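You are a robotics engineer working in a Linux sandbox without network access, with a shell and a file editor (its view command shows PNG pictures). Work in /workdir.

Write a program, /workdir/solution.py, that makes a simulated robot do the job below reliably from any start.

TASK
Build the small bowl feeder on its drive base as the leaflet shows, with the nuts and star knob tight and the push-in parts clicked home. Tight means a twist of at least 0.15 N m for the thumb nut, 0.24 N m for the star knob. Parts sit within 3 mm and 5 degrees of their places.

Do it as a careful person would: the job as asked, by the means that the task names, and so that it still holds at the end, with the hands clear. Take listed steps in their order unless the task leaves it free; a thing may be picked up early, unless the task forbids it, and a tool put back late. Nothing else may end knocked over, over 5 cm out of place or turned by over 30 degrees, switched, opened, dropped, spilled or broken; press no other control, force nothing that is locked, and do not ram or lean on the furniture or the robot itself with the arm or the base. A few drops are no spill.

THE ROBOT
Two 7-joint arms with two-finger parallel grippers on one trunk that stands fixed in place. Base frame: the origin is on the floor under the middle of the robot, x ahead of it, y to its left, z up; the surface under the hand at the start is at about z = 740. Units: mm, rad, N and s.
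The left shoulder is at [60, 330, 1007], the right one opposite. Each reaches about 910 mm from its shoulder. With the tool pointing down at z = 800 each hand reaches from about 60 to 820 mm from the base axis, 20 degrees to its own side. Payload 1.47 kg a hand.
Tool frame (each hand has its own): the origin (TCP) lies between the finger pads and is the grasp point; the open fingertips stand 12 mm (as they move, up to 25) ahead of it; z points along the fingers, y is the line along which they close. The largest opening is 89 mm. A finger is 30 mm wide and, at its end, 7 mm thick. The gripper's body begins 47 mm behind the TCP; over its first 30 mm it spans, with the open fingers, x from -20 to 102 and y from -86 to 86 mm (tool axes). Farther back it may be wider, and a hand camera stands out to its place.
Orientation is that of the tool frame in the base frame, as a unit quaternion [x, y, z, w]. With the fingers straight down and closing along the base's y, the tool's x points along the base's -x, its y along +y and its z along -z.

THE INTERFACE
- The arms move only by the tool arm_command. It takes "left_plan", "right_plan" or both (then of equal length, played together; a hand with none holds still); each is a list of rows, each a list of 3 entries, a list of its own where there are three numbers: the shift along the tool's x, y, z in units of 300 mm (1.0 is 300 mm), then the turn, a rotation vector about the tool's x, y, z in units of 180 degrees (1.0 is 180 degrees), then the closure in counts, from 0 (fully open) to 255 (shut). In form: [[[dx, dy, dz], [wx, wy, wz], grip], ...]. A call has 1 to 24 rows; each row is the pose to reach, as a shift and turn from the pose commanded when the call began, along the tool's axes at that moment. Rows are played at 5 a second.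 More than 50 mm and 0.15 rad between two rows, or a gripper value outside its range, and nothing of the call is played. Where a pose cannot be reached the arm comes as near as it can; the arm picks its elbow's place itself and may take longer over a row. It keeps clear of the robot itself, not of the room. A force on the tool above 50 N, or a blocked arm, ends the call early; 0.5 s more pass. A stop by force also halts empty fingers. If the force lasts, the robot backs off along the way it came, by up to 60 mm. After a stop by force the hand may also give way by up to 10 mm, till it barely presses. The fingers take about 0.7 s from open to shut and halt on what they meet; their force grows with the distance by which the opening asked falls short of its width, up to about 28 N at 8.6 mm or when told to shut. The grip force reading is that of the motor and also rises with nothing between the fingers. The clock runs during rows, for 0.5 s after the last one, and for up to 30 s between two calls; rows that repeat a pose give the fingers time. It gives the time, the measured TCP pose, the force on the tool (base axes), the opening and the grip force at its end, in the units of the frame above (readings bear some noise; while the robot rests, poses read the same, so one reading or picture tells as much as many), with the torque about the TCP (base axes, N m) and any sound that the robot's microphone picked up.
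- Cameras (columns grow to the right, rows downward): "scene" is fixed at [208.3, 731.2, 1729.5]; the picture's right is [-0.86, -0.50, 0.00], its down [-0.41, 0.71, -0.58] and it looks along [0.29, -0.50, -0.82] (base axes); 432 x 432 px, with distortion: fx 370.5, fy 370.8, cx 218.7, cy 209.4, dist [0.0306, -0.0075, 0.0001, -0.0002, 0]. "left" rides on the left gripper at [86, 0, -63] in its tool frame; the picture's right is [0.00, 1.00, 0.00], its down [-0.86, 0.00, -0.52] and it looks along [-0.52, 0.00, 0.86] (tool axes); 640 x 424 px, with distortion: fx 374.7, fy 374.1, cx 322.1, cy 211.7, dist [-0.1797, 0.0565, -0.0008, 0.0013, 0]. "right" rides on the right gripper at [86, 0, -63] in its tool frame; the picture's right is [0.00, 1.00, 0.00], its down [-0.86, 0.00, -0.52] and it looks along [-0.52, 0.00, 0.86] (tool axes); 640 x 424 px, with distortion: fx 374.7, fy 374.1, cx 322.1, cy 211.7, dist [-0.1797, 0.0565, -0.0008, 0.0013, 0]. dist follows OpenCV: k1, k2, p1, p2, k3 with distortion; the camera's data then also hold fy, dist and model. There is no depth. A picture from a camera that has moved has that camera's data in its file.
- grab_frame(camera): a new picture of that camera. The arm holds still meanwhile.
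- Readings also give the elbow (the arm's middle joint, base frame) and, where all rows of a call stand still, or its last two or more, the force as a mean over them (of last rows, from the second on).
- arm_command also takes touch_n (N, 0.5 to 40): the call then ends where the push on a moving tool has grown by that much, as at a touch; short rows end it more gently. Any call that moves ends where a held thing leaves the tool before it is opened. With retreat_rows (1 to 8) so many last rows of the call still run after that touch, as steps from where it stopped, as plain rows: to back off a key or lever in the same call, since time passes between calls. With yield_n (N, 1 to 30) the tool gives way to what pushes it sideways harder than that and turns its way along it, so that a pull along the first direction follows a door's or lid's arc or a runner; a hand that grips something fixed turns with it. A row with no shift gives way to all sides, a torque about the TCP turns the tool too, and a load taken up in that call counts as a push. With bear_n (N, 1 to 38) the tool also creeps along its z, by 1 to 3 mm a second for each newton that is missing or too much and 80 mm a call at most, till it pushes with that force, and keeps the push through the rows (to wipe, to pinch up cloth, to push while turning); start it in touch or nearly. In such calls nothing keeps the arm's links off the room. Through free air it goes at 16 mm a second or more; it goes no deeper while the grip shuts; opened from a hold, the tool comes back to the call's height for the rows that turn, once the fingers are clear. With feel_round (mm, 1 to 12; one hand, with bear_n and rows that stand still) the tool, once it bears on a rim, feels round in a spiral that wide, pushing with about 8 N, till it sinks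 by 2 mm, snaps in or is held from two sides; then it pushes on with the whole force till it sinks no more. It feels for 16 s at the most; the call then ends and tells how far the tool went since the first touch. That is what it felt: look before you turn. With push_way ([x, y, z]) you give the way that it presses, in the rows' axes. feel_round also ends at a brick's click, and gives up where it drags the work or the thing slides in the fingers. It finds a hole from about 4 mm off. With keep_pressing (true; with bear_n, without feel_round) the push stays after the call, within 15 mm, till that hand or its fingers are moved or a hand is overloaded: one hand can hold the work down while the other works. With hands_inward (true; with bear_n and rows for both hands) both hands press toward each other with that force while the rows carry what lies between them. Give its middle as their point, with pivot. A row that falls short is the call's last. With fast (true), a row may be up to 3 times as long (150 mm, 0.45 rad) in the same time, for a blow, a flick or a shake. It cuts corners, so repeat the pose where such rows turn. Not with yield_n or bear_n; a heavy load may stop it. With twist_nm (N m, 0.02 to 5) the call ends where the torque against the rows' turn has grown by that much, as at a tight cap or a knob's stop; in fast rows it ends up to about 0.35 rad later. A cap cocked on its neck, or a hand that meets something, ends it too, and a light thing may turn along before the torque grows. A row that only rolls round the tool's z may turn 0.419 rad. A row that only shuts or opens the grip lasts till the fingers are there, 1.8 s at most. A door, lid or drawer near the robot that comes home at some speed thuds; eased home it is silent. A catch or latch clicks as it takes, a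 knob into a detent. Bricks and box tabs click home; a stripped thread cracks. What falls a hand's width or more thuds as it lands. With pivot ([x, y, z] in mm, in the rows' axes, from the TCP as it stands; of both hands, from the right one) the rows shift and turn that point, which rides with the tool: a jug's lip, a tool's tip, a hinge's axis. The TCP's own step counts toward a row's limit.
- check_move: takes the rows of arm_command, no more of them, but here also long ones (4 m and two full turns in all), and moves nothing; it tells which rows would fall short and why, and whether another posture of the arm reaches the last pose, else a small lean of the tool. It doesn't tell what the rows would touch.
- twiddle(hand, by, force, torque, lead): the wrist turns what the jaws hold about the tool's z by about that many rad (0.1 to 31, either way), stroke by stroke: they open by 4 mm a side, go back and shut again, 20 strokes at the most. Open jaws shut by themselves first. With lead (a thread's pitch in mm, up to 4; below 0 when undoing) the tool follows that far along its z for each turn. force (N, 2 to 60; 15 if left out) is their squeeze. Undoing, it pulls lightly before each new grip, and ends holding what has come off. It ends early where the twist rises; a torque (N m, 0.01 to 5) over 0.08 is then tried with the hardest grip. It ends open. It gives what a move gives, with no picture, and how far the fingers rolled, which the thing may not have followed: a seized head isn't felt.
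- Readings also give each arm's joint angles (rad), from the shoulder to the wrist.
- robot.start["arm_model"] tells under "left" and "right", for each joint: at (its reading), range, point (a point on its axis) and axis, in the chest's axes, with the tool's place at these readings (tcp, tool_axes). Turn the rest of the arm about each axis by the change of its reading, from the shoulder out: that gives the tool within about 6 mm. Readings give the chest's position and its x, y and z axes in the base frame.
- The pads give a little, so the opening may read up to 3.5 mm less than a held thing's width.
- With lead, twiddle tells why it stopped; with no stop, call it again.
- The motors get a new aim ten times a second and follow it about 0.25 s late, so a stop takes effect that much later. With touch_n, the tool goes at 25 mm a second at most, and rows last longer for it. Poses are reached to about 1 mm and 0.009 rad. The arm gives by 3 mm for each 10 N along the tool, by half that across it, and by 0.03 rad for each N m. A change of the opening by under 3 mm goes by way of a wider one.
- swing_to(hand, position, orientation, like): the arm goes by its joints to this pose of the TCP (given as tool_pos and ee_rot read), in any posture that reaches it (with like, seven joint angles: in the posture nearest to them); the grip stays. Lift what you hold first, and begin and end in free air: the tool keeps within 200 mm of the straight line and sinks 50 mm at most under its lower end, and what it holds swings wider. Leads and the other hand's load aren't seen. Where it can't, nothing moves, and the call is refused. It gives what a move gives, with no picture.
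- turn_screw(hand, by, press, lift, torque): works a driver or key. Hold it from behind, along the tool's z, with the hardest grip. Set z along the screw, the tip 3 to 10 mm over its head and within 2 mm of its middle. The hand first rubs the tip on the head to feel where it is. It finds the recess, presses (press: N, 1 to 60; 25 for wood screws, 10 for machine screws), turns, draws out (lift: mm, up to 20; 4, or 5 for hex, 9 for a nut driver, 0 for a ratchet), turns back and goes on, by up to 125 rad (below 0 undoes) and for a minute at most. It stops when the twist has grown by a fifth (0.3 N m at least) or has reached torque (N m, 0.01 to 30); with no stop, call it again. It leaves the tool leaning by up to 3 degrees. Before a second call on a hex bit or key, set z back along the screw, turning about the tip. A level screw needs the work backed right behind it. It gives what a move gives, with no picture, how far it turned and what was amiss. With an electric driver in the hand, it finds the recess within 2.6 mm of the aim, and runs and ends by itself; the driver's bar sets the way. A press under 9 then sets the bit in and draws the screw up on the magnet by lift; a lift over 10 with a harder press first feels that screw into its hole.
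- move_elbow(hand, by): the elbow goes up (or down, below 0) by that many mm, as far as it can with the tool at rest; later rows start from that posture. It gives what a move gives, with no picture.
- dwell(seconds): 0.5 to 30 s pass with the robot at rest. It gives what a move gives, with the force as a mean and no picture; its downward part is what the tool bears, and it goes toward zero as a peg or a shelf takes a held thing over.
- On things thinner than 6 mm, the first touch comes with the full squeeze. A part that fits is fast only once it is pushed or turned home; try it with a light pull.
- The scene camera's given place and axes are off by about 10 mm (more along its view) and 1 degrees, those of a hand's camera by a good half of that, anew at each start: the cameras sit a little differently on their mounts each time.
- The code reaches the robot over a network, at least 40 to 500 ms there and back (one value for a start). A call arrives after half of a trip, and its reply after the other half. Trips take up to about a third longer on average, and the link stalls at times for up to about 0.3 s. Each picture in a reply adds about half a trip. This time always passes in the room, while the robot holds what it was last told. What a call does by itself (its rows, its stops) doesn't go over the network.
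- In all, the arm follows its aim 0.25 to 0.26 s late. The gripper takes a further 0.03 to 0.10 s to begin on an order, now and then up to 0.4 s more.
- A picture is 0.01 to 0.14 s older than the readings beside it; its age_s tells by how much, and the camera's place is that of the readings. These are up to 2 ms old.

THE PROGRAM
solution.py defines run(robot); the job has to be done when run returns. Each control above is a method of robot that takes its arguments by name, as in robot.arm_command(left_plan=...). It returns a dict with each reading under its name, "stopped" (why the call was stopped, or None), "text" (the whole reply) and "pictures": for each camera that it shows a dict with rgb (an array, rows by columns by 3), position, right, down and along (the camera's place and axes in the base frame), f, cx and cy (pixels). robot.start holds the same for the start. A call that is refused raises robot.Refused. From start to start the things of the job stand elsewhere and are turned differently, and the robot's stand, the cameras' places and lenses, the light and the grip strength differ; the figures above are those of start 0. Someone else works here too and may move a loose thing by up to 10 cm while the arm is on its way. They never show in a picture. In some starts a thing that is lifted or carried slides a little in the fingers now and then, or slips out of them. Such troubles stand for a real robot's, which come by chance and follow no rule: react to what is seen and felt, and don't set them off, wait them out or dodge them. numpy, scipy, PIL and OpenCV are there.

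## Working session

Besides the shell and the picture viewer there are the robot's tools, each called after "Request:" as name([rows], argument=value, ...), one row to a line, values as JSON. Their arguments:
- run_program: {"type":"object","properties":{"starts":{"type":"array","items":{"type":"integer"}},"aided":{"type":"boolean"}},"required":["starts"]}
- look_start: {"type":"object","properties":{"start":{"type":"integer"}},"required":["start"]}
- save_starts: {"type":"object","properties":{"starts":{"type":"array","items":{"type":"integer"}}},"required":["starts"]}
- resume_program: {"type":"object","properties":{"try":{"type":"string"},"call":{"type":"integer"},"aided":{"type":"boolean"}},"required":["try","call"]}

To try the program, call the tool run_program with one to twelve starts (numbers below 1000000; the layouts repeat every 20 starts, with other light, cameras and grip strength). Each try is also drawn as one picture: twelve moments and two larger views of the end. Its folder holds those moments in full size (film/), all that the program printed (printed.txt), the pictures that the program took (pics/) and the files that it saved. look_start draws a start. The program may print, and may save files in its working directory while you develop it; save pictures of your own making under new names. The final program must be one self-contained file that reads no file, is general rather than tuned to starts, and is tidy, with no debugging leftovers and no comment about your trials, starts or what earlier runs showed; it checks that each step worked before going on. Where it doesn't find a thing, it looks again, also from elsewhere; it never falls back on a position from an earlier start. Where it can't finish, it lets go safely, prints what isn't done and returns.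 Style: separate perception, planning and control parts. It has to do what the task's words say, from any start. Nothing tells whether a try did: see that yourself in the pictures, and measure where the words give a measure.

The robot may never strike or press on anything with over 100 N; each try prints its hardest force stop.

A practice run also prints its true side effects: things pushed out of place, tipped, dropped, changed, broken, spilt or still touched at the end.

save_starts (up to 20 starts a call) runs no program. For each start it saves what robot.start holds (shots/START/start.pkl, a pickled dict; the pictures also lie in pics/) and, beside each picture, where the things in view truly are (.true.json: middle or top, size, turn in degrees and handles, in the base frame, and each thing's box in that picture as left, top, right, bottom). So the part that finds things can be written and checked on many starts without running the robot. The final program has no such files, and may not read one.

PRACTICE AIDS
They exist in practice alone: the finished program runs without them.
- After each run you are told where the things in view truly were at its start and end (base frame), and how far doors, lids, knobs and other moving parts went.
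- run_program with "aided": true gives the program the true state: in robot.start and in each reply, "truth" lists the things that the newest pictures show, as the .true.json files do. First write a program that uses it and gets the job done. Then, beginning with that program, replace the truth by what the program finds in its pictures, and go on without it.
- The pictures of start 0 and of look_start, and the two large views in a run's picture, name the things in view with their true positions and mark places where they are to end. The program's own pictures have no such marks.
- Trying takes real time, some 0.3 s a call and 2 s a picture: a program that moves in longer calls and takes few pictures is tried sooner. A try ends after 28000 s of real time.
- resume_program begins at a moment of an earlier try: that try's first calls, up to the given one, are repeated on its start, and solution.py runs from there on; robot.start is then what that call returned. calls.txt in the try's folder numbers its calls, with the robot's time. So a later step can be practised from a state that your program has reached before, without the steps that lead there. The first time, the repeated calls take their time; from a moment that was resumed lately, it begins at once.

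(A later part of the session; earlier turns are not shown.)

```bash
cd /workdir && cat src/70_hand.py src/22_leaflet.py src/25_gripper.py
```

```text
# ======================================================================================
# Control
# ======================================================================================

class Trouble(Exception):
    """Something that did not work out as planned."""


class Slipped(Trouble):
    """A part has left the fingers."""


class Stuck(Exception):
    """The job cannot go on."""


class Link:
    """The robot, its latest readings, and whether the last catch that it heard took or let go."""

    def __init__(self, robot):
        self.robot, self.reading, self.latched = robot, robot.start, False

    def call(self, control, **arguments):
        try:
            self.reading = getattr(self.robot, control)(**arguments)
        except self.robot.Refused as refusal:
            raise Trouble(f"{control} was refused: {refusal}") from refusal
        for sound in re.findall("snap|pop", str(self.reading.get("heard"))):
            self.latched = sound == "snap"
        return self.reading


class Hand:
    """One arm with its gripper and its camera."""
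    SHUT = 255
    GIVE = np.array([0.15, 0.15, 0.3])      # mm by which the arm yields for each newton
    HOPS = np.array([[np.cos(2.4 * k), np.sin(2.4 * k), 0] for k in range(20)]) * 0.8 * np.sqrt(np.c_[:20])

    def __init__(self, link, side):
        self.link, self.side = link, side
        chest = np.eye(4)
        chest[:3] = np.c_[np.transpose(link.reading["chest axes"]), link.reading["chest position"]]
        self.arm = Arm(link.reading["arm_model"][side], chest)
        self.camera = Camera()
        self.closure = 0
        self.load = None        # the part in the fingers, with its pose in the tool's frame

    def read(self, name):
        return self.link.reading[f"{self.side}_{name}"]

    @property
    def tool(self):
        return pose(self.read("tool_pos"), Rotation.from_quat(self.read("ee_rot")).as_rotvec())

    @property
    def opening(self):
        return self.read("gripper_width")

    def look(self):
        """A picture, taken once the arm has come fully to rest."""
        self.link.call("dwell", seconds=0.5)
        picture = self.link.robot.grab_frame(camera=self.side)["pictures"][self.side]
        return View(picture, self.camera, self.tool, self.opening)

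    def play(self, way, **options):
        """Passes through poses of the tool, and tells whether nothing stopped it."""
        for first in range(0, len(way), 23):
            into = inverse(self.tool)
            rows = [[((into @ tool)[:3, 3] / 300).tolist(), (rotation_vector(into @ tool) / PI).tolist(), self.closure]
                    for tool in way[first:first + 23]]
            stopped = self.link.call("arm_command", **{f"{self.side}_plan": rows}, **options)["stopped"]
            if self.load and (self.opening < 1.5 or "left the tool" in str(stopped)):
                raise Slipped(f"the {self.load.shape.name} slipped out of the fingers")
            if stopped:
                return False
        return True

    def follow(self, *legs):
        """Goes through free air, with a short halt after each leg so as not to cut the corner."""
        way, end = [], self.tool
        for leg in legs:
            rows = paced([end, *leg], 24 if self.load else 44)
            way, end = way + rows + rows[-1:] * (len(rows) > 1), rows[-1]
        through = self.play(way)
        if through and distance(self.tool, end) > 4:
            through = self.play(straight(self.tool, end, 20) + [end]) and distance(self.tool, end) < 10
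        if not through:
            raise Trouble(f"the {self.side} arm did not get through: {self.link.reading['stopped'] or 'out of reach'}")

    def settle(self, goal):
        """Corrects the pose till the readings show the goal."""
        for _ in range(3):
            if distance(self.tool, goal) < 0.5 and np.linalg.norm(rotation_vector(inverse(self.tool) @ goal)) < 0.006:
                break
            self.play(straight(self.tool, goal, 20) + [goal])

    def feel(self, goal, force, step):
        """Goes straight towards a pose till it meets that much force; tells whether it met none."""
        return self.play(straight(self.tool, goal, step), touch_n=force)

    def swing(self, goal):
        """Goes to a pose by the joints, which also brings the elbow back up."""
        self.link.call("swing_to", hand=self.side, position=goal[:3, 3].tolist(), like=self.arm.solve(goal[None])[0][0].tolist(),
                       orientation=Rotation.from_matrix(goal[:3, :3]).as_quat().tolist())

    def aim_fingers(self, opening):
        self.closure = int(np.clip(round(self.SHUT * (1 - opening / FULL_OPENING)), 0, self.SHUT))

    def set_fingers(self, opening):
        self.aim_fingers(opening)
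        self.play([self.tool])

    def approach(self, goal):
        """Brings the empty fingers to a pose along their own line, minding any touch."""
        lined_up = self.arm.hover(goal, -place(inverse(goal), self.tool[:3, 3])[2])
        if distance(self.tool, lined_up) > 1.5:
            self.follow([lined_up])
        if self.feel(goal, 5, 5.0):
            self.settle(goal)
        elif distance(self.tool, goal) > 1.5:
            self.follow([lined_up])
            raise Trouble("the fingers met something on their way in")

    def grip(self, shape, grasp, goal):
        """Shuts the fingers, which have been brought to a goal, on a part."""
        self.set_fingers(0)
        if not grasp.fits(self.opening):
            width = self.opening
            self.let_go(grasp)
            raise Trouble(f"the fingers shut to {width:.0f} mm, which does not fit the {shape.name}")
        miss = inverse(self.tool) @ goal
        self.load = Thing(shape, pose(miss[:3, 3] * [1, 0, 1], rotation_vector(miss) * [0, 1, 0]) @ inverse(grasp.pose))

    def let_go(self, grasp):
        """Opens the fingers and draws them back clear of the part."""
        self.load = None
        self.set_fingers(grasp.opening)
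        self.draw_back(grasp)

    def draw_back(self, grasp):
        self.follow([self.arm.hover(self.tool, grasp.standoff)])

    def abandon(self):
        """Lowers the load till it rests on whatever is under it, lets go and rises. Gives where it was left."""
        load, self.load, start = self.load, None, self.tool
        self.feel(shifted(start, (TABLE_Z - start[2, 3]) * UP), 3, 4.0)
        left = self.tool @ load.pose
        self.set_fingers(self.opening + SPARE_OPENING)
        self.feel(shifted(start, 30 * UP), 10, 5.0)
        return left

    def give_way(self, least):
        """Yields to the force on the tool, if it is over the least that matters."""
        force = np.array(self.read("ft_force"))
        if np.linalg.norm(force) > least:
            self.play([shifted(self.tool, self.GIVE * force)])

    def push(self, goal, force):
        """Pushes down to a little below a pose's height, giving way to what presses from the side."""
        sideways = np.array(self.read("ft_force")) * [1, 1, 0]
        down = min(0.0, goal[2, 3] - self.tool[2, 3]) - 2 - self.GIVE[2] * force
        self.feel(shifted(self.tool, self.GIVE * sideways * (np.linalg.norm(sideways) > 2) + down * UP), force, 1.5)
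        self.give_way(6)

    def insert(self, seat, step):
        """Lowers the load into its seat; where it lands on the rim, tries again a little to the side."""
        goal, hover = seat @ inverse(self.load.pose), max(step.entry, step.passage) + 2.5
        self.link.latched = False

        def height():
            return self.tool[2, 3] - goal[2, 3]

        def entered():
            return self.link.latched and step.clicks or height() < step.entry - (2.8 if step.clicks else 3.5)
        if not self.feel(shifted(goal, hover * UP), 3, 3.0):
            hover = max(hover, height() + 2.5)
        for hop in self.HOPS:
            self.settle(shifted(goal, hop + hover * UP))
            if self.feel(shifted(goal, hop - 5 * UP), 3, 2.5) and not self.link.latched:
                raise Trouble(f"the {step.shape.name} met nothing in its seat")
            for force in (8, 12) if step.clicks else (5, 5):
                if not entered() and height() < step.entry - 0.3:
                    self.push(goal, force)
            if entered() and (step.pitch or self.push_home(goal, step.clicks)):
                return
            hover = max(step.entry, height()) + 2.5
            self.follow([shifted(self.tool, (hover - height()) * UP)])
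        raise Trouble(f"the {step.shape.name} did not find its seat")

    def push_home(self, goal, clicks):
        """Pushes ever harder till the load is down or has clicked. Tells whether it may be let go."""
        for force in (8, 12, 16, 20, 26):
            self.push(goal, force)
            down = self.tool[2, 3] < goal[2, 3] + 2.5
            if self.link.latched if clicks else down:
                return True
        return down or not clicks

    def press(self, goal):
        """Presses straight down with shut fingertips, which stand just over a part, till it clicks or goes no deeper."""
        self.feel(shifted(goal, -2 * UP), 3, 3.0)
        for force in (12, 20, 26):
            self.feel(shifted(goal, -(2 + self.GIVE[2] * force) * UP), force, 1.5)
            if self.link.latched:
                break

    def screw(self, home, step):
        """Turns a part between the open fingers till it is tight; home is where the tool will then be."""
        height = self.tool[2, 3] - home[2, 3]
        for _ in range(5):
            reply = self.link.call("twiddle", hand=self.side, by=20.0, lead=step.pitch, torque=step.torque)
            self.aim_fingers(self.opening)
            if reply["stopped"]:
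                return "torque" in reply["stopped"]
            height = max(0.0, height - step.pitch * abs(reply["fingers rolled"]) / (2 * PI))
            self.settle(shifted(home, height * UP) @ upright(yaw=yaw_of(inverse(home) @ self.tool)))
        return False
@dataclass(frozen=True)
class Pinch:
    """A place where a part can be held."""
    point: tuple            # comes to lie between the pads
    axis: str               # the line along which they close: "x", "y", "z", or "round" for any level one
    width: float
    depth: float            # how far the fingertips should reach past the point
    floor: float = -np.inf  # the height in the part below which the fingers may not go
    firm: bool = True       # whether the hold is good enough for fitting the part, not just for fetching it


def end_to_end(shape):
    """A pinch for fetching a part that lies on its side."""
    return Pinch((0, 0, shape.height / 2), "z", shape.height, 4, firm=False)


PINCHES = {
    KNOB: [Pinch((0, 0, 11), "round", 23.4, 6), end_to_end(KNOB)],
    FUSE: [Pinch((0, 0, 21), "round", 16.4, 6), end_to_end(FUSE)],
    RELAY: [Pinch((0, 0, 25), "y", 28, 10), Pinch((0, 0, 25), "x", 22, 10), end_to_end(RELAY),
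            Pinch((0, 0, 10), "y", 28, 4, firm=False), Pinch((0, 0, 10), "x", 22, 4, firm=False)],
    COIL: [Pinch((0, 0, 44), "round", 48, 14), Pinch((0, 0, 32), "round", 48, 10)],
    SPRING: [Pinch((7.1, 0, 69), axis, 21.7, 11) for axis in "yx"],
    PLATE: [Pinch((0, 0, 23), "round", 37.6, 11)],
    NUT: [Pinch((0, 0, 10), "round", 21.4, 5), end_to_end(NUT)],
    BOWL: [Pinch((78, 0, 36), "x", 5, 13, floor=22.5)],
    CONE: [Pinch((0, 0, 5), "round", 52, 3.3)],
    STAR: [Pinch((0, 0, 22), "y", 36, 7)],
    PILLAR: [Pinch((0, 0, z), "round", 16, 14) for z in (150, 125)] + [Pinch((0, 0, 65), "round", 16, 7, firm=False)],
    RAIL: [*[Pinch((x, 7.1, 6), "y", 37.9, 4) for x in (0, 35, -35)], Pinch((0, 13, 8.2), "z", 16.4, 6),
           Pinch((0, 7.9, 11), "y", 36.2, 5, firm=False), Pinch((0, -6, 13), "x", 20.3, 3, firm=False)],
    SENSOR: [Pinch((0, 0, 22), "y", 12, 9), Pinch((0, 0, 22), "x", 16, 9), end_to_end(SENSOR),
             Pinch((0, 0, 8), "y", 12, 4, firm=False), Pinch((0, 0, 8), "x", 16, 4, firm=False)],
    POST: [Pinch((0, 0, z), "y", 14, 14) for z in (164, 135)] + [Pinch((0, 0, 65), "y", 14, 7, firm=False)],
    SWITCH: [Pinch((0, 0, 30), "y", 27.5, 12), Pinch((0, 0, 16), "x", 27.5, 8), Pinch((0, 0, 22), "z", 44, 8),
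             *[Pinch((0, y, 24), "x", 27.5, 4, firm=False) for y in (8, -8)]],
}


@dataclass(eq=False)
class Step:
    """The fitting of one part."""
    shape: Shape
    seat: np.ndarray        # its place, in the frame of the drive base
    entry: float            # how far above that place it stays if it lands on the rim
    rests_on: tuple = ()    # the steps whose parts give it its place, if not the base
    clicks: bool = False
    pitch: float = 0.0      # of its thread, if it is screwed on
    torque: float = 0.0     # N m, a little over what counts as tight
    passage: float = 0.0    # the height of a stud that it has to pass before it enters

    @property
    def rise(self):
        """How high over its place the part is brought."""
        return max(self.entry, self.passage) + 14


def leaflet_steps():
    """The steps in the order of the leaflet."""
    panel = [Step(KNOB, upright(-32, -170, 46), 12.3, clicks=True),
             Step(FUSE, upright(13, -170, 45), 12.2, clicks=True),
             Step(RELAY, upright(58, -170, 46), 9.1, clicks=True)]
    coil = Step(COIL, upright(0, 0, 40), 74.5)
    springs = [Step(SPRING, upright(yaw=k * 2 * PI / 3) @ upright(52, 0, 40, -PI / 2), 14) for k in range(3)]
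    plate = Step(PLATE, upright(0, 0, 116, np.radians(-7.67)), 21.5, tuple(springs))
    nuts = [Step(NUT, spring.seat @ upright(7.1, 0, 84), 13.2, (spring,), pitch=1.0, torque=0.2) for spring in springs]
    bowl = Step(BOWL, upright(0, 0, 148, -PI / 2), 8, (plate,), passage=34)
    cone = Step(CONE, upright(0, 0, 158), 24, (plate,))
    star = Step(STAR, upright(0, 0, 170), 12.5, (plate,), pitch=1.25, torque=0.3)
    pillars = [Step(PILLAR, upright(-91.6, y, 12), 19.9, clicks=True) for y in (-85, -155)]
    rail = Step(RAIL, upright(-91.6, -120, 177.1, -PI / 2), 12.5, tuple(pillars))
    sensor = Step(SENSOR, rail.seat @ upright(0, -1.4, 8.2), 8.2, (rail,), clicks=True)
    post = Step(POST, upright(35, -105, 12), 31.5)
    switch = Step(SWITCH, upright(35, -105, 170, PI / 2), 22, (post,))
    return [*panel, coil, *springs, plate, *nuts, bowl, cone, star, *pillars, rail, sensor, post, switch]
FULL_OPENING = 88.8
FINGER_HALF_WIDTH = 15.5
SPARE_OPENING = 10.0        # how much wider than a part the fingers open round it


def fingertip(opening):
    """How far the fingertips stand ahead of the TCP; they swing on links."""
    return np.sqrt(55.0 ** 2 - (opening / 2 - 9.0) ** 2) - 30.3


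def gripper_boxes(opening):
    """The hand as boxes in the tool's frame: x from, to, y from, to, z from, to; mirrored in y."""
    y, z, x = opening / 2, fingertip(opening), FINGER_HALF_WIDTH
    return np.array([
        [-x, x, y, y + 7, z - 11, z], [-x, x, y, y + 13.5, z - 42, z - 11], [-x, x, y - 2, y + 18, z - 55, z - 42],
        [-13, 13, y - 2, y + 30, z - 90, z - 50], [-13, 13, y - 2, y + 51, z - 100, z - 59],
        [-25, 25, -55, 55, -90, -47], [-33, 33, -56, 56, -120, -90], [-42, 42, -56, 56, -290, -120],
        [-56, -28, -25, 25, -122, -85], [70, 114, -20, 20, -105, -58], [30, 90, -8, 8, -135, -90]])


def finger_shape(opening):
    """The two fingers, in the tool's frame."""
    return Shape("fingers", [block(x1 - x0, y1 - y0, z0, z1, "dark", (x0 + x1) / 2, side * (y0 + y1) / 2)
                             for x0, x1, y0, y1, z0, z1 in gripper_boxes(opening)[:3] + [-1, 1, 0, 3, 0, 1]
                             for side in (-1, 1)], "dark", plain=False)
```

```bash
cd /workdir && cat src/60_grasps.py src/20_kit.py
```

```text
LEANS = np.radians([*range(-180, 180, 15), *(face + lean for face in (-90, 0, 90) for lean in (-26, -21, -7, 7, 21, 26))])
SKEWS = np.radians([0, -8, 8, -16, 16, -24, 24])
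RELEASES = np.array([pose(turn=(side, 0, 0)) @ pointing_down((0, 0, 0), 0, lean)
                     for side in (0, 0.6, -0.6) for lean in np.radians(range(-75, 46, 15))])


@dataclass(eq=False)
class Grasp:
    """A way to hold a kind of part: the tool's pose in the part's frame."""
    shape: Shape
    pinch: Pinch
    pose: np.ndarray
    cost: float
    firm: bool = True

    @property
    def opening(self):
        return self.pinch.width + SPARE_OPENING if self.pinch.width else 0.0

    def fits(self, opening):
        """Whether fingers that have shut to an opening can be holding the part in this way."""
        return abs(opening - self.pinch.width) < 2.5 + 0.08 * self.pinch.width

    @cached_property
    def possible(self):
        """Whether the hand keeps clear of the part itself."""
        lowest = place(self.pose, hand_points(self.pinch.width)[0])[:, 2].min()
        gaps = box_gaps(place(inverse(self.pose), self.shape.skin), self.opening)
        return lowest >= self.pinch.floor and (gaps >= np.minimum(LEAST_GAPS, 3)).all()

    @cached_property
    def standoff(self):
        """How far back the hand has to be for its fingers to be well clear of the part."""
        rear = place(inverse(self.pose), self.shape.corners)[:, 2].min()
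        return float(np.clip(fingertip(self.opening) - rear + 25, 50, 85))


def symmetries(shape):
    count = shape.fold or 24
    return np.array([upright(yaw=k * 2 * PI / count) for k in range(count)])


@cache
def grasps(shape):
    """All grasps of a shape that differ by more than its symmetry.

    They cost more off the middle of the pads, and with the pads skew to the part's faces, which gains reach."""
    found = []
    for rank, pinch in enumerate(PINCHES[shape]):
        yaws = {"x": [90, 270], "y": [0, 180], "z": [0, 180], "round": range(0, 360, 20)}[pinch.axis]
        yaws = [yaw for yaw in yaws if yaw < 360 / (shape.fold or 24)]
        holds = [(across, depth, abs(across) / 4.5 + 2.5 * (1 - depth / pinch.depth) + 0.3 * rank)
                 for across in (0, 6, -6, 11, -11) for depth in {pinch.depth, max(2.2, pinch.depth / 2), 2.2}]
        leans = LEANS if shape.fold or pinch.axis != "z" else [0.0]
        for yaw, lean, skew, (across, depth, cost) in itertools.product(np.radians(yaws), leans, SKEWS, holds):
            if not skew or not across and pinch.axis != "round":
                tool = pose(pinch.point, (PI / 2 * (pinch.axis == "z"), 0, 0)) @ pointing_down((0, 0, 0), yaw, lean) @ pose(turn=(skew, 0, 0))
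                found.append(Grasp(shape, pinch, tool @ pose((across, 0, depth - fingertip(pinch.width))),
                                   cost + 30 * abs(skew), pinch.firm and not skew))
    return found


def posture_cost(tools, width):
    """The cost of the tool's lean; infinite where it leans too far or would meet the table."""
    lean, sideways = np.arccos(-tools[:, 2, 2].clip(-1, 1)), np.abs(np.arcsin(tools[:, 2, 1].clip(-1, 1)))
    cost = np.where((lean < 1.33) & (sideways < 0.65), 1.5 * lean + 2.5 * lean ** 2 + 2 * sideways, np.inf)
    return np.where((table_gaps(tools, width) >= LEAST_GAPS).all(1), cost, np.inf)


def levelled(part):
    """A part's pose, spun about its own axis till its y axis is level if the part is round."""
    return part.pose @ upright(yaw=np.arctan2(part.pose[2, 1], part.pose[2, 0]) * (part.shape.fold == 0))


def set_downs(grasp):
    """Ways to let a held part go just over the table, as the part's poses over the origin with their costs.

    Upright is best; leaning so little that it rights itself comes next, and lying is last."""
    shape = grasp.shape
    foot = shape.corners[shape.corners[:, 2] < 0.1, :2]
    foot = np.ptp(foot, axis=0).min() / 2
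    parts = np.concatenate([[grasp.pose], RELEASES]) @ inverse(grasp.pose)
    sink = TABLE_Z - (parts[:, 2, :3] @ shape.corners.T).min(1) - parts[:, 2, 3]
    parts[:, 2, 3] += sink
    drop = (LEAST_GAPS + 0.7 - table_gaps(parts @ grasp.pose, grasp.pinch.width)).max(1).clip(0)
    parts[:, 2, 3] += drop
    parts[:, :2, 3] = -(parts[:, :3, :3] @ shape.centre)[:, :2]
    tilt = np.arccos(parts[:, 2, 2].clip(-1, 1))
    cost = (np.minimum(14 * (tilt / np.arctan2(foot, shape.centre[2])) ** 2, 18 + 2 * tilt) + 30 * (tilt - 1.45).clip(0)
            + np.where(drop < 14, drop / (1 + foot / 4), np.inf) + posture_cost(parts @ grasp.pose, grasp.pinch.width))
    return parts[np.isfinite(cost)], cost[np.isfinite(cost)]


@dataclass
class Transfer:
    """The carrying of a part: by which arm, how held, and the tool's poses at both ends."""
    arm: Arm
    grasp: Grasp
    pick: np.ndarray
    goal: np.ndarray
    cost: float


def cheapest_first(options, patience=60):
    """Plans in about the order of their cost, from options that give their least cost and a maker of plans."""
    waiting = []
    for least, make in sorted((option for option in options if np.isfinite(option[0])), key=lambda option: option[0]):
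        while waiting and waiting[0].cost < least + 1.5:
            yield waiting.pop(0)
        plans = make()
        if plans is not None:
            waiting, patience = sorted(waiting + plans, key=lambda plan: plan.cost), patience - 1
        if not patience:
            break
    yield from waiting


class Planner:
    """Chooses how a part is to be held and carried, among the other things on the table."""
    ELBOW_ROOM = 260.0      # how far from a part another may still be in the arm's way

    def __init__(self, arms, table, others, failures):
        self.arms, self.table, self.obstacles = arms, table, Obstacles(others)
        self.failures = failures        # poses of the tool at which something went wrong

    def stances(self, tools, grasp, arms, tip=0.0):
        """For each arm, those of the tool's poses that it can take and, tipping so far, leave, with their costs and wrist angles."""
        costs = posture_cost(tools, grasp.pinch.width)
        tools, costs = tools[np.isfinite(costs)], costs[np.isfinite(costs)]
        for failed in self.failures:
            costs += 2 * ((np.linalg.norm(tools[:, :3, 3] - failed[:3, 3], axis=1) < 25)
                          & ((tools[:, :3, :3] * failed[:3, :3]).sum((1, 2)) > 2.8))

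        @cache
        def room(k):
            return crowding(np.min([self.obstacles.gaps(backed_off(tools[k], by), grasp.opening) for by in (0, 35, grasp.standoff)], 0))
        found = {arm: [] for arm in self.arms}
        for arm in arms:
            near = np.flatnonzero(arm.within_span(tools))
            if len(near):
                joints, possible = arm.solve(np.vstack([tools[near], arm.tipped(backed_off(tools[near], grasp.standoff), tip)]))
                gaps = self.obstacles.link_gaps(arm, joints)
                possible = (possible & (gaps > 0)).reshape(2, -1).all(0)
                strains = (arm.strain(joints) + 6 * (1 - gaps / 30) ** 2).reshape(2, -1).max(0)
                found[arm] = [(tools[k], costs[k] + strain + room(k), wrist) for k, reached, strain, wrist
                              in zip(near, possible, strains, joints[:, 6]) if reached and np.isfinite(room(k))]
        return found

    def transfers(self, grasp, picks, goals, extra=0.0, holder=None):
        """The best few pairs of poses for picking up and putting down, or None if it cannot be picked up so.

        A holder has picked up already."""
        if not (holder or any(arm.within_span(picks).any() for arm in self.arms) and grasp.possible):
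            return None
        starts = {holder.arm: [(holder.tool, 0.0, 0.0)]} if holder else self.stances(picks, grasp, self.arms)
        if not any(starts.values()):
            return None
        ends = self.stances(goals, grasp, [arm for arm in starts if starts[arm]])
        plans = [Transfer(arm, grasp, pick, goal, grasp.cost + extra + cost + more + 0.2 * abs(wrist - later))
                 for arm in starts for pick, cost, wrist in starts[arm] for goal, more, later in ends[arm]]
        return sorted(plans, key=lambda plan: plan.cost)[::3][:4]

    @staticmethod
    def least(places, grasp):
        return posture_cost(places @ grasp.pose, grasp.pinch.width).min()

    def to_seat(self, part, seat):
        """Plans that take a part straight to its seat."""
        turns = symmetries(part.shape)
        picks, seats = levelled(part) @ turns, seat @ turns
        return cheapest_first((grasp.cost + self.least(picks, grasp) + self.least(seats[:1], grasp),
                               partial(self.transfers, grasp, picks @ grasp.pose, seats @ grasp.pose))
                              for grasp in grasps(part.shape) if grasp.firm and grasp.pose[2, 2] < -0.2)

    def free_spots(self, part, seat, clear_of):
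        """Open places on the table, handy for an arm that reaches the seat well, with their costs."""
        points = grid(self.table + [[100], [-100]], 20.0).reshape(-1, 3)
        half = part.shape.radius if part.pose[2, 2] > 0.9 and part.shape.height < 100 else part.shape.extent
        cost = np.hypot(*(points - part.middle)[:, :2].T) / 200 + np.hypot(*(points - seat[:3, 3])[:, :2].T) / 500
        for room, dearer in ((25, 99), (45, 2), (70, 1), (110, 0.6)):
            cost += dearer * (self.obstacles.height(points, round(half + room)) > TABLE_Z + 1)
        cost += np.min([sum((np.abs(np.hypot(*(at - arm.shoulder)[..., :2].T) - 480) - slack).clip(0) / 25
                            for at, slack in ((points, 130), (seat[:3, 3], 220))) for arm in self.arms], 0)
        if clear_of:
            cost += 99 * (np.hypot(*(points - clear_of.middle)[:, :2].T) < self.ELBOW_ROOM + 20)
        spots = []
        for k in np.argsort(cost):
            if len(spots) < 6 and cost[k] < 50 and all(np.linalg.norm(points[k] - spot) > 90 for spot, _ in spots):
                spots.append((points[k], cost[k]))
        return spots

    def to_table(self, part, seat, held=None, clear_of=None):
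        """Plans that stand a part on open table, or bring it nearer to that. Held is a hand with its grasp.

        A part that is left lying has its top away from the robot, which suits the wrist for standing it up."""
        picks, spots, options = levelled(part) @ symmetries(part.shape), self.free_spots(part, seat, clear_of), []
        spins = np.array([upright(yaw=yaw) for yaw in np.arange(12) * PI / 6])

        def plans(grasp, down, cost):
            found, downs = [], spins @ down
            downs = downs[(downs[:, 0, 2] > -0.05) | (down[2, 2] > 0.7)]
            for spot, dearer in spots:
                more = self.transfers(grasp, picks @ grasp.pose, pose(spot) @ downs @ grasp.pose, cost + dearer, held and held[0])
                if more is None or len(found) > 4:
                    return found or None
                found += more
            return found
        for grasp in [held[1]] if held else grasps(part.shape):
            least = 0.0 if held else self.least(picks, grasp)
            if np.isfinite(least):
                downs, costs = set_downs(grasp)
                for k in np.argsort(costs)[:8 if held else 2]:
                    rest = costs[k] - self.least(downs[k][None], grasp)
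                    options.append((grasp.cost + least + costs[k], partial(plans, grasp, downs[k], rest)))
        return cheapest_first(options)
@dataclass(eq=False)
class Shape:
    """A kind of thing. Its frame has the origin under its axis, on the face that it stands on."""
    name: str
    solids: list
    key: str                # the colour by which it is first noticed
    fold: int = 1           # how many turns about z look the same; 0 for a round thing
    plain: bool = True      # whether its faces have only the colours given

    def __post_init__(self):
        self.edges = np.vstack([solid.edges() for solid in self.solids])
        self.corners = np.vstack([ring for solid in self.solids for ring in (solid.foot, solid.head)])
        self.radius = np.hypot(*self.corners[:, :2].T).max()
        self.height = self.corners[:, 2].max()
        self.centre = (self.corners.min(0) + self.corners.max(0)) / 2
        self.extent = np.linalg.norm(self.corners - self.centre, axis=1).max()

    @cached_property
    def skin(self):
        return np.vstack([solid.skin(3.0 if self.radius < 100 else 5.0) for solid in self.solids])

    @cached_property
    def rests(self):
        """The outward normals of the sides on which it can lie without toppling."""
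        planes, middle = ConvexHull(self.corners).equations, self.skin.mean(0)
        feet = middle - planes[:, :3] * (planes @ np.r_[middle, 1])[:, None]
        normals = planes[(feet @ planes[:, :3].T + planes[:, 3]).max(1) < 0.5, :3]
        return unit(np.unique(np.where(normals[:, 2:] < -0.99, -UP, normals).round(4), axis=0))

    @cached_property
    def faces(self):
        """All faces' corners in one array, where each face begins in it, their normals and colours."""
        rings, normals, colours = zip(*(face for solid in self.solids for face in solid.faces()))
        return np.vstack(rings), np.cumsum([0, *map(len, rings)]), np.array(normals), colours


def lobes(radius, depth, z):
    ring = circle(1.0, z, sides=36)
    ring[:, :2] *= (radius + depth * np.cos(np.arange(36) * PI / 3))[:, None]
    return ring


BASE = Shape("drive base", [
    block(198.3, 293.5, 0, 11.8, "grey", -10.2, -57.4),
    drum(78, 11.8, 37.1, "blue", sides=64), drum(78, 37.1, 40.2, "blue", top=75, sides=64),
    *thrice(socket(23.05, 35.05, 3.7, 40.2, 52.9, "blue", 52)),
    drum(10.9, 40.2, 112.5, "metal"), drum(10.9, 112.5, 114.5, "metal", top=8.7),
    block(139.4, 55.5, 11.8, 44.6, "cream", 14, -170),
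    drum(2.9, 44.6, 58, "metal", -32, -170),
    drum(9.7, 44.6, 57, "dark", 13, -170, bore=6.3),
    socket(22.8, 28.8, 2.75, 44.6, 53.5, "dark", 58, -170),
    socket(14.75, 14.75, 3.75, 11.8, 43.9, "metal", 35, -105),
    *[drum(12.1, 11.8, 31.9, "metal", -91.6, y, bore=9.25) for y in (-85, -155)]], "blue")
RACK = Shape("rack", [block(36, 199, 0, 2, "grey"), block(35.7, 159.8, 2, 26.3, "wood")], "wood", 2)
LEAFLET = Shape("leaflet", [Solid(oblong(195, 420, 0), oblong(3, 420, 257, 51), "cream")], "cream", plain=False)

KNOB = Shape("speed knob", [drum(11.7, 0, 15.8, "yellow", foot_bore=3.7), drum(11.7, 15.8, 17, "yellow", top=10.8)], "yellow", 0)
FUSE = Shape("fuse", [drum(5.9, 0, 13.3, "metal"), drum(8.35, 13.3, 27, "red", top=7.6)], "red", 0)
RELAY = Shape("relay", [block(21.6, 27.5, 0, 8, "dark"), block(21.6, 27.5, 8, 35.3, "blue")], "blue", 2)
COIL = Shape("magnet coil", [drum(24.1, 0, 2, "metal", foot_bore=11.8, sides=32), drum(22, 2, 54, "orange", sides=32),
                             drum(24.1, 54, 55.6, "metal", bore=11.8, sides=32)], "orange", 0)
SPRING = Shape("spring pack", [
    block(32.8, 21.5, 0, 22, "metal"), Solid(oblong(5.8, 19, 22, -6.7), oblong(5.8, 19, 62.5, 6.9), "blue"),
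    block(21.7, 21.7, 62.5, 76, "metal", 7.1), drum(2.85, 76, 96.3, "metal", 7.1, sides=12)], "blue")
PLATE = Shape("armature plate", [
    *thrice(block(18, 20.7, 0, 7.7, "red", 37), drum(12.4, 0, 7.7, "red", 52.5, bore=4.05, foot_bore=4.05)),
    drum(31.1, 0, 7.7, "red", sides=32), drum(19, 7.7, 31.8, "red"),
    Solid(circle(11.4, 31.8, sides=6, start=0.134), circle(11.4, 39.7, sides=6, start=0.134), "metal"),
    drum(3.9, 39.7, 65.8, "metal", sides=12)], "red", 3)
NUT = Shape("thumb nut", [drum(6.6, 0, 4.4, "brass", foot_bore=3.6), drum(10.65, 4.4, 15, "brass", bore=3.9)], "brass", 0)
BOWL = Shape("feeder bowl", [
    drum(70, 0, 6, "green", sides=48),
    Solid(circle(20.9, 6), circle(20.9, 9.8), "grey", True, [circle(12.2, 9.8, sides=6, start=PI / 6)]),
    Wall(circle(79, 0, sides=64), circle(79.3, 45, sides=64), "any", True, [circle(77, 45, sides=64)]),
    block(52, 17.1, 45.4, 47.4, "yellow", 25.9, -75.6), block(52, 2, 47.4, 54, "yellow", 25.9, -83.1)], "green")
CONE = Shape("centre cone", [drum(26.1, 0, 7.3, "cream", foot_bore=4.6, sides=32),
                             drum(26.1, 7.3, 11.5, "cream", top=11.6, bore=4.6, sides=32)], "cream", 0)
STAR = Shape("star knob", [
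    drum(9, 0, 17.3, "brass", foot_bore=4.5), Lobed(lobes(17.6, 1.3, 17.3), lobes(17.6, 1.35, 26.8), "dark", True),
    Lobed(lobes(17.6, 1.35, 26.8), lobes(14.9, 1.2, 29.7), "dark", True)], "dark", 6)
PILLAR = Shape("rail pillar", [drum(7.9, 0, 165.4, "grey"), drum(3.85, 165.4, 177.6, "grey", sides=12)], "grey", 0)
RAIL = Shape("feed rail", [
    block(123.7, 37.9, 0, 8.4, "metal", 0, 7.1, [circle(4.75, z, x) for x in (-35, 35) for z in (0, 8.4)]),
    socket(15.2, 12.4, 2.55, 8.4, 16, "metal", 0, -1.4),
    *[block(123.7, 6.8, 8.4, 16.4, "grey", 0, y) for y in (10.55, 22.6)]], "grey")
SENSOR = Shape("rail sensor", [block(15.4, 11.5, 0, 29.8, "orange"), drum(2.0, 29.8, 30.2, "red", sides=12)], "orange", 2)
POST = Shape("square post", [block(13.4, 13.4, 0, 180, "dark")], "dark", 4)
SWITCH = Shape("level switch", [
    block(27.5, 27.5, 0, 22.5, "green", holes=[oblong(14.75, 14.75, 0)]), block(27.5, 27.5, 22.5, 44, "green"),
    block(50.5, 5.8, 36.2, 39.6, "grey", 39),
    block(2.4, 22.1, 1.2, 37.3, "metal", 65.4)], "green")

IN_RACK = [(POST, upright(0, -60, 4)), (PILLAR, upright(0, 0, 4)), (PILLAR, upright(0, 60, 4))]
FULL_RACK = Shape("rack", RACK.solids + [solid.moved(at) for shape, at in IN_RACK for solid in shape.solids], "wood")

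# The loose parts and their numbers, the most telling first.
LOOSE = {BOWL: 1, PLATE: 1, COIL: 1, SPRING: 3, SWITCH: 1, RELAY: 1, RAIL: 1, CONE: 1, STAR: 1, NUT: 3, KNOB: 1,
         SENSOR: 1, FUSE: 1}


@dataclass(eq=False)
class Thing:
    shape: Shape
    pose: np.ndarray
    score: float = 1.0      # how well the pictures bear it out
    seen: float = 0.0       # how much of its edges they show, in pixels
    fitted: bool = False    # whether it is part of the feeder or the bench
    lost: bool = False      # whether it is no longer at its pose

    @property
    def middle(self):
        return place(self.pose, self.shape.centre)

    @property
    def standing(self):
        """Whether it stands upright on the table or in the rack."""
        return self.pose[2, 2] > 1 - 1e-7 and self.pose[2, 3] < TABLE_Z + 5

    @property
    def elevation(self):
        """How high its lowest point is over the table."""
        return place(self.pose, self.shape.corners)[:, 2].min() - TABLE_Z

    def laid(self):
        """The thing tipped on to the table, on each of the two nearest sides that it can lie on."""
        normals, found = self.shape.rests @ self.pose[:3, :3].T, []
        while len(found) < 2 and normals[:, 2].min(initial=1) < -0.7:
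            down = normals[normals[:, 2].argmin()]
            tipped = replace(self, pose=pose(self.middle, turned_down(down).as_rotvec()) @ pose(-self.middle) @ self.pose)
            found.append(replace(self, pose=shifted(tipped.pose, -tipped.elevation * UP)))
            normals = normals[normals @ down < 0.92]
        return found

    def reversals(self):
        """The thing turned half round about each of its axes; all of these take up much the same room."""
        middle = self.pose @ pose(self.shape.centre)
        return [replace(self, pose=middle @ pose(turn=PI * axis) @ pose(-self.shape.centre)) for axis in np.eye(3)]

    def deviation(self, other):
        """How far another pose lies from this one: in mm, and in rad beyond what symmetry hides."""
        turn, fold = self.pose[:3, :3].T @ other[:3, :3], self.shape.fold
        twist = wrap(np.arctan2(turn[1, 0] - turn[0, 1], turn[0, 0] + turn[1, 1]), 2 * PI / fold) if fold else 0.0
        return distance(self.pose, other), np.hypot(np.arccos(turn[2, 2].clip(-1, 1)), twist)
```

```bash
cd /workdir && cp solution.py dev/solution_run024_final.py && ls runs | tail -14 && ls runs/024_start45 && cat src/40_search.py | sed -n 150,249p; cat dev/spy.py; cat dev/sub.py
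```

```text
023_start57
023_start68
024_start23
024_start24
024_start26
024_start27
024_start28
024_start30
024_start36
024_start45
024_start51
024_start58
024_start59
024_start60
calls.txt
film.png
meta.pkl
printed.txt
solution.py
trace.txt
def overlap(a, b):
    """Whether two things would take up the same room."""
    small, large = sorted((a, b), key=lambda thing: thing.shape.extent)
    points = place(inverse(large.pose) @ small.pose, 0.7 * small.shape.skin[::3] + 0.3 * small.shape.centre)
    return np.any([(points @ solid.normals.T < solid.offsets).all(1) for solid in large.shape.solids], 0).mean() > 0.15


class Search:
    """Finds things in a set of pictures; the others that are known hide them and explain colours away."""
    SURE = 0.55

    def __init__(self, views, table, known):
        self.views, self.table, self.known = views, table, list(known)
        self.sketches = {view: Sketch(view, table, known) for view in views}

    @cached_property
    def surfaces(self):
        return KDTree(np.vstack([place(thing.pose, thing.shape.skin) for thing in self.known] + [np.zeros((1, 3))]))

    def afloat(self, thing):
        """Whether a thing would hang in the air, clear of the table and of all that is known."""
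        return thing.elevation > 6 and self.surfaces.query(place(thing.pose, thing.shape.skin), distance_upper_bound=8)[0].min() > 8

    def identify(self, shape, spot, standing, hints=()):
        """The likeliest pose of a shape at a spot, known to stand on the table or not. Its score covers colours and edges."""
        views = best_views(self.views, Thing(shape, pose(spot - shape.centre)), 5)
        sketches, fits = [self.sketches[view] for view in views], []

        def polish(guesses, leeway, doubts=(2.5, 2, 1.5, 1, 1)):
            for guess in guesses:
                lying = leeway is ON_TABLE and not guess.standing
                edges = refine(guess, views, self.known, leeway, pose(guess.middle) if lying else None, doubts)
                thing = with_colours(edges, sketches)
                fits.append((replace(thing, score=thing.score - 0.15 * self.afloat(thing)), edges.score, leeway is ON_TABLE))

        def ranked():
            usual = np.mean([fit[0].seen for fit in fits] or 1) + 1
            merits = [thing.score + 0.04 * resting + 0.65 * (edges - 0.3) * (thing.seen / usual - 1) for thing, edges, resting in fits]
            return [fits[k][0] for k in np.argsort(merits)[::-1]] + [Thing(shape, pose(spot), 0.0)]
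        polish(hints, FREE)
        for rests in [-UP[None]] if standing else [-UP[None], shape.rests, None]:
            guesses, leeway = fit_colours(shape, spot, sketches, rests), FREE if rests is None else ON_TABLE
            polish(guesses, leeway)
            if 0.1 < ranked()[0].score < 0.65:
                polish(guesses, leeway, (10, 6, 4, 2, 1.5, 1, 1))
        if not standing:
            polish(ranked()[0].reversals(), FREE, (5, 3, 2, 1.5, 1, 1))
            polish([laid for thing in ranked()[:4] if thing.elevation < 10 for laid in thing.laid()], ON_TABLE, (5, 3, 2, 1.5, 1, 1))
        elif shape.fold == 1:
            polish(ranked()[0].reversals()[2:], ON_TABLE, (5, 3, 2, 1.5, 1, 1))
        return ranked()[0]

    def candidates(self, shape, count, area, standing):
        heights = Dots(shape).keyed[:, 2]
        levels = [min(40.0, (heights.mean() + heights.max()) / 2)] if standing else np.arange(6, 215, 8)
        found = []
        for spot in patches(shape, self.sketches.values(), area, TABLE_Z + np.array(levels))[:count + 4]:
            sure = [thing for thing in found if thing.score > self.SURE]
            if len(sure) <= count and all(np.linalg.norm(thing.middle - spot) > shape.extent for thing in sure):
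                found.append(self.identify(shape, spot, standing))
        return found

    def find(self, wanted, area, standing=True, enough=0.33):
        """Up to the wanted number of each shape within an area. Where two claim a place, the better fit wins."""
        found, lacking = [], dict(wanted)
        candidates = [thing for shape, count in wanted.items() for thing in self.candidates(shape, count, area, standing)]
        for thing in sorted(candidates, key=lambda thing: -thing.score):
            if lacking[thing.shape] and thing.score > enough and not any(overlap(thing, other) for other in self.known + found):
                lacking[thing.shape] -= 1
                found.append(thing)
        for thing, sketch in itertools.product(found, self.sketches.values()):
            sketch.draw(thing)
        self.known += found
        return found


def find_bench(views):
    """The area of the table and the leaflet on it, from where any picture shows bare table."""
    cell, room = 4.0, np.array([[100.0, -800.0], [1060.0, 800.0]])
    points = grid(room, cell) + TABLE_Z * UP
    votes, shown = np.zeros((2, *points.shape[:2]))
    for sketch in (Sketch(view, room, []) for view in views):
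        cells, visible = sketch.cells(place(sketch.into, points))
        votes, shown = votes + visible * sketch.fits[0].take(cells) / 255, shown + visible
    bare = cv2.morphologyEx(np.uint8(votes > 0.25 * shown + 0.1), cv2.MORPH_OPEN, None)
    count, _, boxes, _ = cv2.connectedComponentsWithStats(bare)
    if count < 2:
        return None, None
    left, top, width, height, _ = boxes[1 + boxes[1:, 4].argmax()]
    table = room[0] + cell * np.array([[left, top], [left + width, top + height]])
    leaflet, around = Thing(LEAFLET, np.eye(4), 0.0), grid(cell * np.array([[-64, -64], [65, 65]]), cell)
    for yaw in np.radians(np.arange(-90, 90, 2)):
        x, y, _ = np.moveaxis(place(upright(yaw=-yaw), around), 2, 0)
        inside = (abs(x) < 97) & (abs(y) < 210)
        front, sides = (abs(x + 105) < 8) & (abs(y) < 210), (abs(x + 37) < 60) & (abs(abs(y) - 218) < 8)
        weights = np.float32(front / front.sum() / 2 + sides / sides.sum() / 2 - 2 * inside / inside.sum())
        _, score, _, (column, row) = cv2.minMaxLoc(cv2.filter2D(np.float32(bare), -1, weights, borderType=cv2.BORDER_CONSTANT))
        if score > leaflet.score:
            leaflet = Thing(LEAFLET, upright(*points[row, column], yaw), score)
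    return table, leaflet if leaflet.score > 0.5 else None
# ---- dev only: logging ----
import pickle, json, time, traceback, builtins
np.set_printoptions(precision=2,suppress=True,linewidth=200)
LOG=open('trace.txt','w'); B=[None]; NP=[0]; META=[]; NC=[0]
def note(*a): builtins.print('%4d %5.0f'%(NC[0],B[0].link.reading['t'] if B[0] else 0),*a,file=LOG,flush=True)
def print(*a):
    note('##',*a)
    if not str(a[0]).endswith(': fitted'): builtins.print('%.0f'%B[0].link.reading['t'],*a)
def wrapm(cls,name,after=None,before=None):
    f=getattr(cls,name) if cls else globals()[name]
    def g(*a,**k):
        if before: before(*a,**k)
        r=f(*a,**k)
        if after: after(r,*a,**k)
        return r
    setattr(cls,name,g) if cls else globals().__setitem__(name,g)
def st(): 
    b=B[0].bench; return dict(table=b.table,things=[(t.shape.name,t.pose.copy(),t.fitted,t.lost) for t in b.things],offs={h.side:h.camera.offset for h in b.hands})
def pz(T): return '%s tilt %.0f yaw %.0f'%((T[:3,3]-[0,0,740]).round(1),np.degrees(np.arccos(T[2,2].clip(-1,1))),np.degrees(yaw_of(T)))
def _call(r,s,c,**a):
    NC[0]+=1
    if r.get('heard') or (r.get('stopped') and 'as much as' not in r['stopped']) or c=='twiddle': note('   call',c,r.get('heard'),(r.get('stopped') or '')[:90],r.get('fingers rolled',''))
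    if 'short' in r['text']: note('   TEXT',[l for l in r['text'].split('\n') if 'short' in l])
wrapm(Link,'call',_call)
def _look(v,h):
    NC[0]+=1; NP[0]+=1; META.append(dict(hand=h.side,tool=h.tool,opening=h.opening,load=h.load and (h.load.shape.name,h.load.pose),call=NC[0],truth=TRUTH[0],**st())); pickle.dump(META,open('meta.pkl','wb'))
wrapm(Hand,'look',_look)
wrapm(Builder,'__init__',lambda r,s,robot:B.__setitem__(0,s))
wrapm(Bench,'survey',lambda r,s:note('survey',s.table.ravel(),' '.join('%s %.2f%s'%(t.shape.name.split()[-1],t.score,' LOST'*bool(t.lost)) for t in s.things),pz(s.base.pose)))
wrapm(Bench,'confirm',lambda r,s,p,h:note('  confirm',p.shape.name,'pic',NP[0],(p.middle-place(inverse(r),p.middle)).round(1),'%.2f'%FIRST[0]))
wrapm(None,'reversed_fit',None,lambda t,v,o:FIRST.__setitem__(0,t.score)); FIRST=[0]
wrapm(Bench,'relocate',lambda r,s,p:(note('  relocated',p.shape.name,pz(p.pose),'pic',NP[0],'LOST'*bool(p.lost)),builtins.print('   found',pz(p.pose),'LOST'*bool(p.lost))),lambda s,p:note('  relocate',p.shape.name,'pic',NP[0]+1,pz(p.pose)))
LAST=[None]; wrapm(None,'refine',lambda r,*a,**k:LAST.__setitem__(0,r))
wrapm(Search,'identify',lambda r,s,shape,spot,standing,*a:standing or note('    identify',shape.name,pz(r.pose),'%.2f'%r.score))
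wrapm(None,'refine_held',lambda r,l,v,tb,o,sag:note('  held pic',NP[0],(r.middle-l.middle).round(1),np.degrees(rotation_vector(r.pose@inverse(l.pose))).round(1),'%.2f'%r.score,int(r.seen)))
wrapm(None,'refine_seated',lambda r,t,v,o:note('    seated',t.shape.name,'pic',NP[0],(r.middle-t.middle).round(1),'%.2f'%r.score,int(r.seen)))
wrapm(None,'refine_placed',lambda r,t,v,o,seat,sp:note('    placed pic',NP[0],len(v),(r.pose-seat)[:3,3].round(1),'(%.1f) %.2f'%(t.pose[2,3]-seat[2,3],r.score)))
wrapm(None,'refine_askew',lambda r,t,v,o:note('    askew',(r.middle-t.middle).round(1),'%.1f deg %.2f'%(np.degrees(r.deviation(t.pose)[1]),r.score)))
def _check(r,s,views,spot):
    out=[]
    for t in s.things:
        if t.shape in PINCHES and np.hypot(*(t.middle-spot)[:2])<220:
            q=_refine(t,best_views(views,t,3),s.known(t),np.array([1,1,1,0,0,.02]),doubts=(2,1)); out.append('%s %.2f/%d%s'%(t.shape.name.split()[-1],q.score,q.seen,'!'*bool(t.lost)))
    note('  check',' '.join(out))
_refine=refine; wrapm(Bench,'check_parts',_check)
SET=[]; wrapm(Hand,'settle',lambda r,h,g:SET.append((distance(h.tool,g),np.linalg.norm(rotation_vector(inverse(h.tool)@g)),NC[0]-SET0[0])),lambda *a:SET0.__setitem__(0,NC[0])); SET0=[0]
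def lean(T): return round(np.degrees(np.arccos(-T[2,2].clip(-1,1)))*np.sign(-T[2,0] or 1))
wrapm(Builder,'pick_up',lambda r,s,p,pl:note('  gripped',s.hands[pl.arm].opening),lambda s,p,pl:note('pick',p.shape.name,pz(p.pose),s.hands[pl.arm].side,'cost %.1f grip %.1f lean %d -> %d'%(pl.cost,pl.grasp.cost,lean(pl.pick),lean(pl.goal)),'to',pz(pl.goal@inverse(pl.grasp.pose))))
GOAL=[None]
def _feel(r,h,goal,force,step):
    if GOAL[0] is not None: note('    feel',force,(h.tool-GOAL[0])[:3,3].round(1),'F',h.read('ft_force'),'w',h.opening,'latched'*h.link.latched)
wrapm(Hand,'feel',_feel)
wrapm(Hand,'insert',lambda *a:GOAL.__setitem__(0,None),lambda h,seat,step:GOAL.__setitem__(0,seat@inverse(h.load.pose)))
wrapm(Builder,'try_seat',lambda *a:GOAL.__setitem__(0,None))
wrapm(Hand,'press',lambda *a:GOAL.__setitem__(0,None),lambda h,goal:GOAL.__setitem__(0,goal))
wrapm(Builder,'inspect',lambda r,s,step,p,h:note('  inspect',(inverse(s.bench.base.pose@step.seat)@p.pose)[:3,3].round(1),'angle %.1f'%np.degrees(p.deviation(s.bench.base.pose@step.seat)[1]),'lost'*bool(p.lost),s.progress(step,p),'latched'*s.link.latched))
wrapm(Builder,'set_down',lambda r,s,step,p,*a:note('  set down',pz(p.pose),'%.2f'%LAST[0].score,'lost'*bool(p.lost)))
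TRUTH=[None]
class Proxy:
    def __init__(s,r): s.r=r
    def __getattr__(s,n): return getattr(s.r,n)
    def grab_frame(s,**k):
        r=s.r.grab_frame(**k); TRUTH[0]=r.get('truth'); return r
_run=run
def run(robot):
    t0=time.time()
    try: _run(Proxy(robot))
    except Exception: note(traceback.format_exc()); builtins.print(traceback.format_exc()[-700:])
    note('settle',np.percentile(SET,[25,50,75,95],axis=0).T.round(4).tolist() if SET else '')
    builtins.print('calls',NC[0],'pics',NP[0],'real %.0f cpu %.0f'%(time.time()-t0,time.process_time()))
def sub(f,a,b):
    p='/workdir/'+(f if '/' in f else 'src/'+f); s=open(p).read(); assert s.count(a)==1,(f,a[:80],s.count(a))
    open(p,'w').write(s.replace(a,b))
def between(f,a,z,b):
    p='/workdir/'+(f if '/' in f else 'src/'+f); s=open(p).read(); assert s.count(a)==1,(f,a,s.count(a))
    i=s.index(a); j=s.index(z,i+1) if z else len(s)
    open(p,'w').write(s[:i]+b+s[j:])
```

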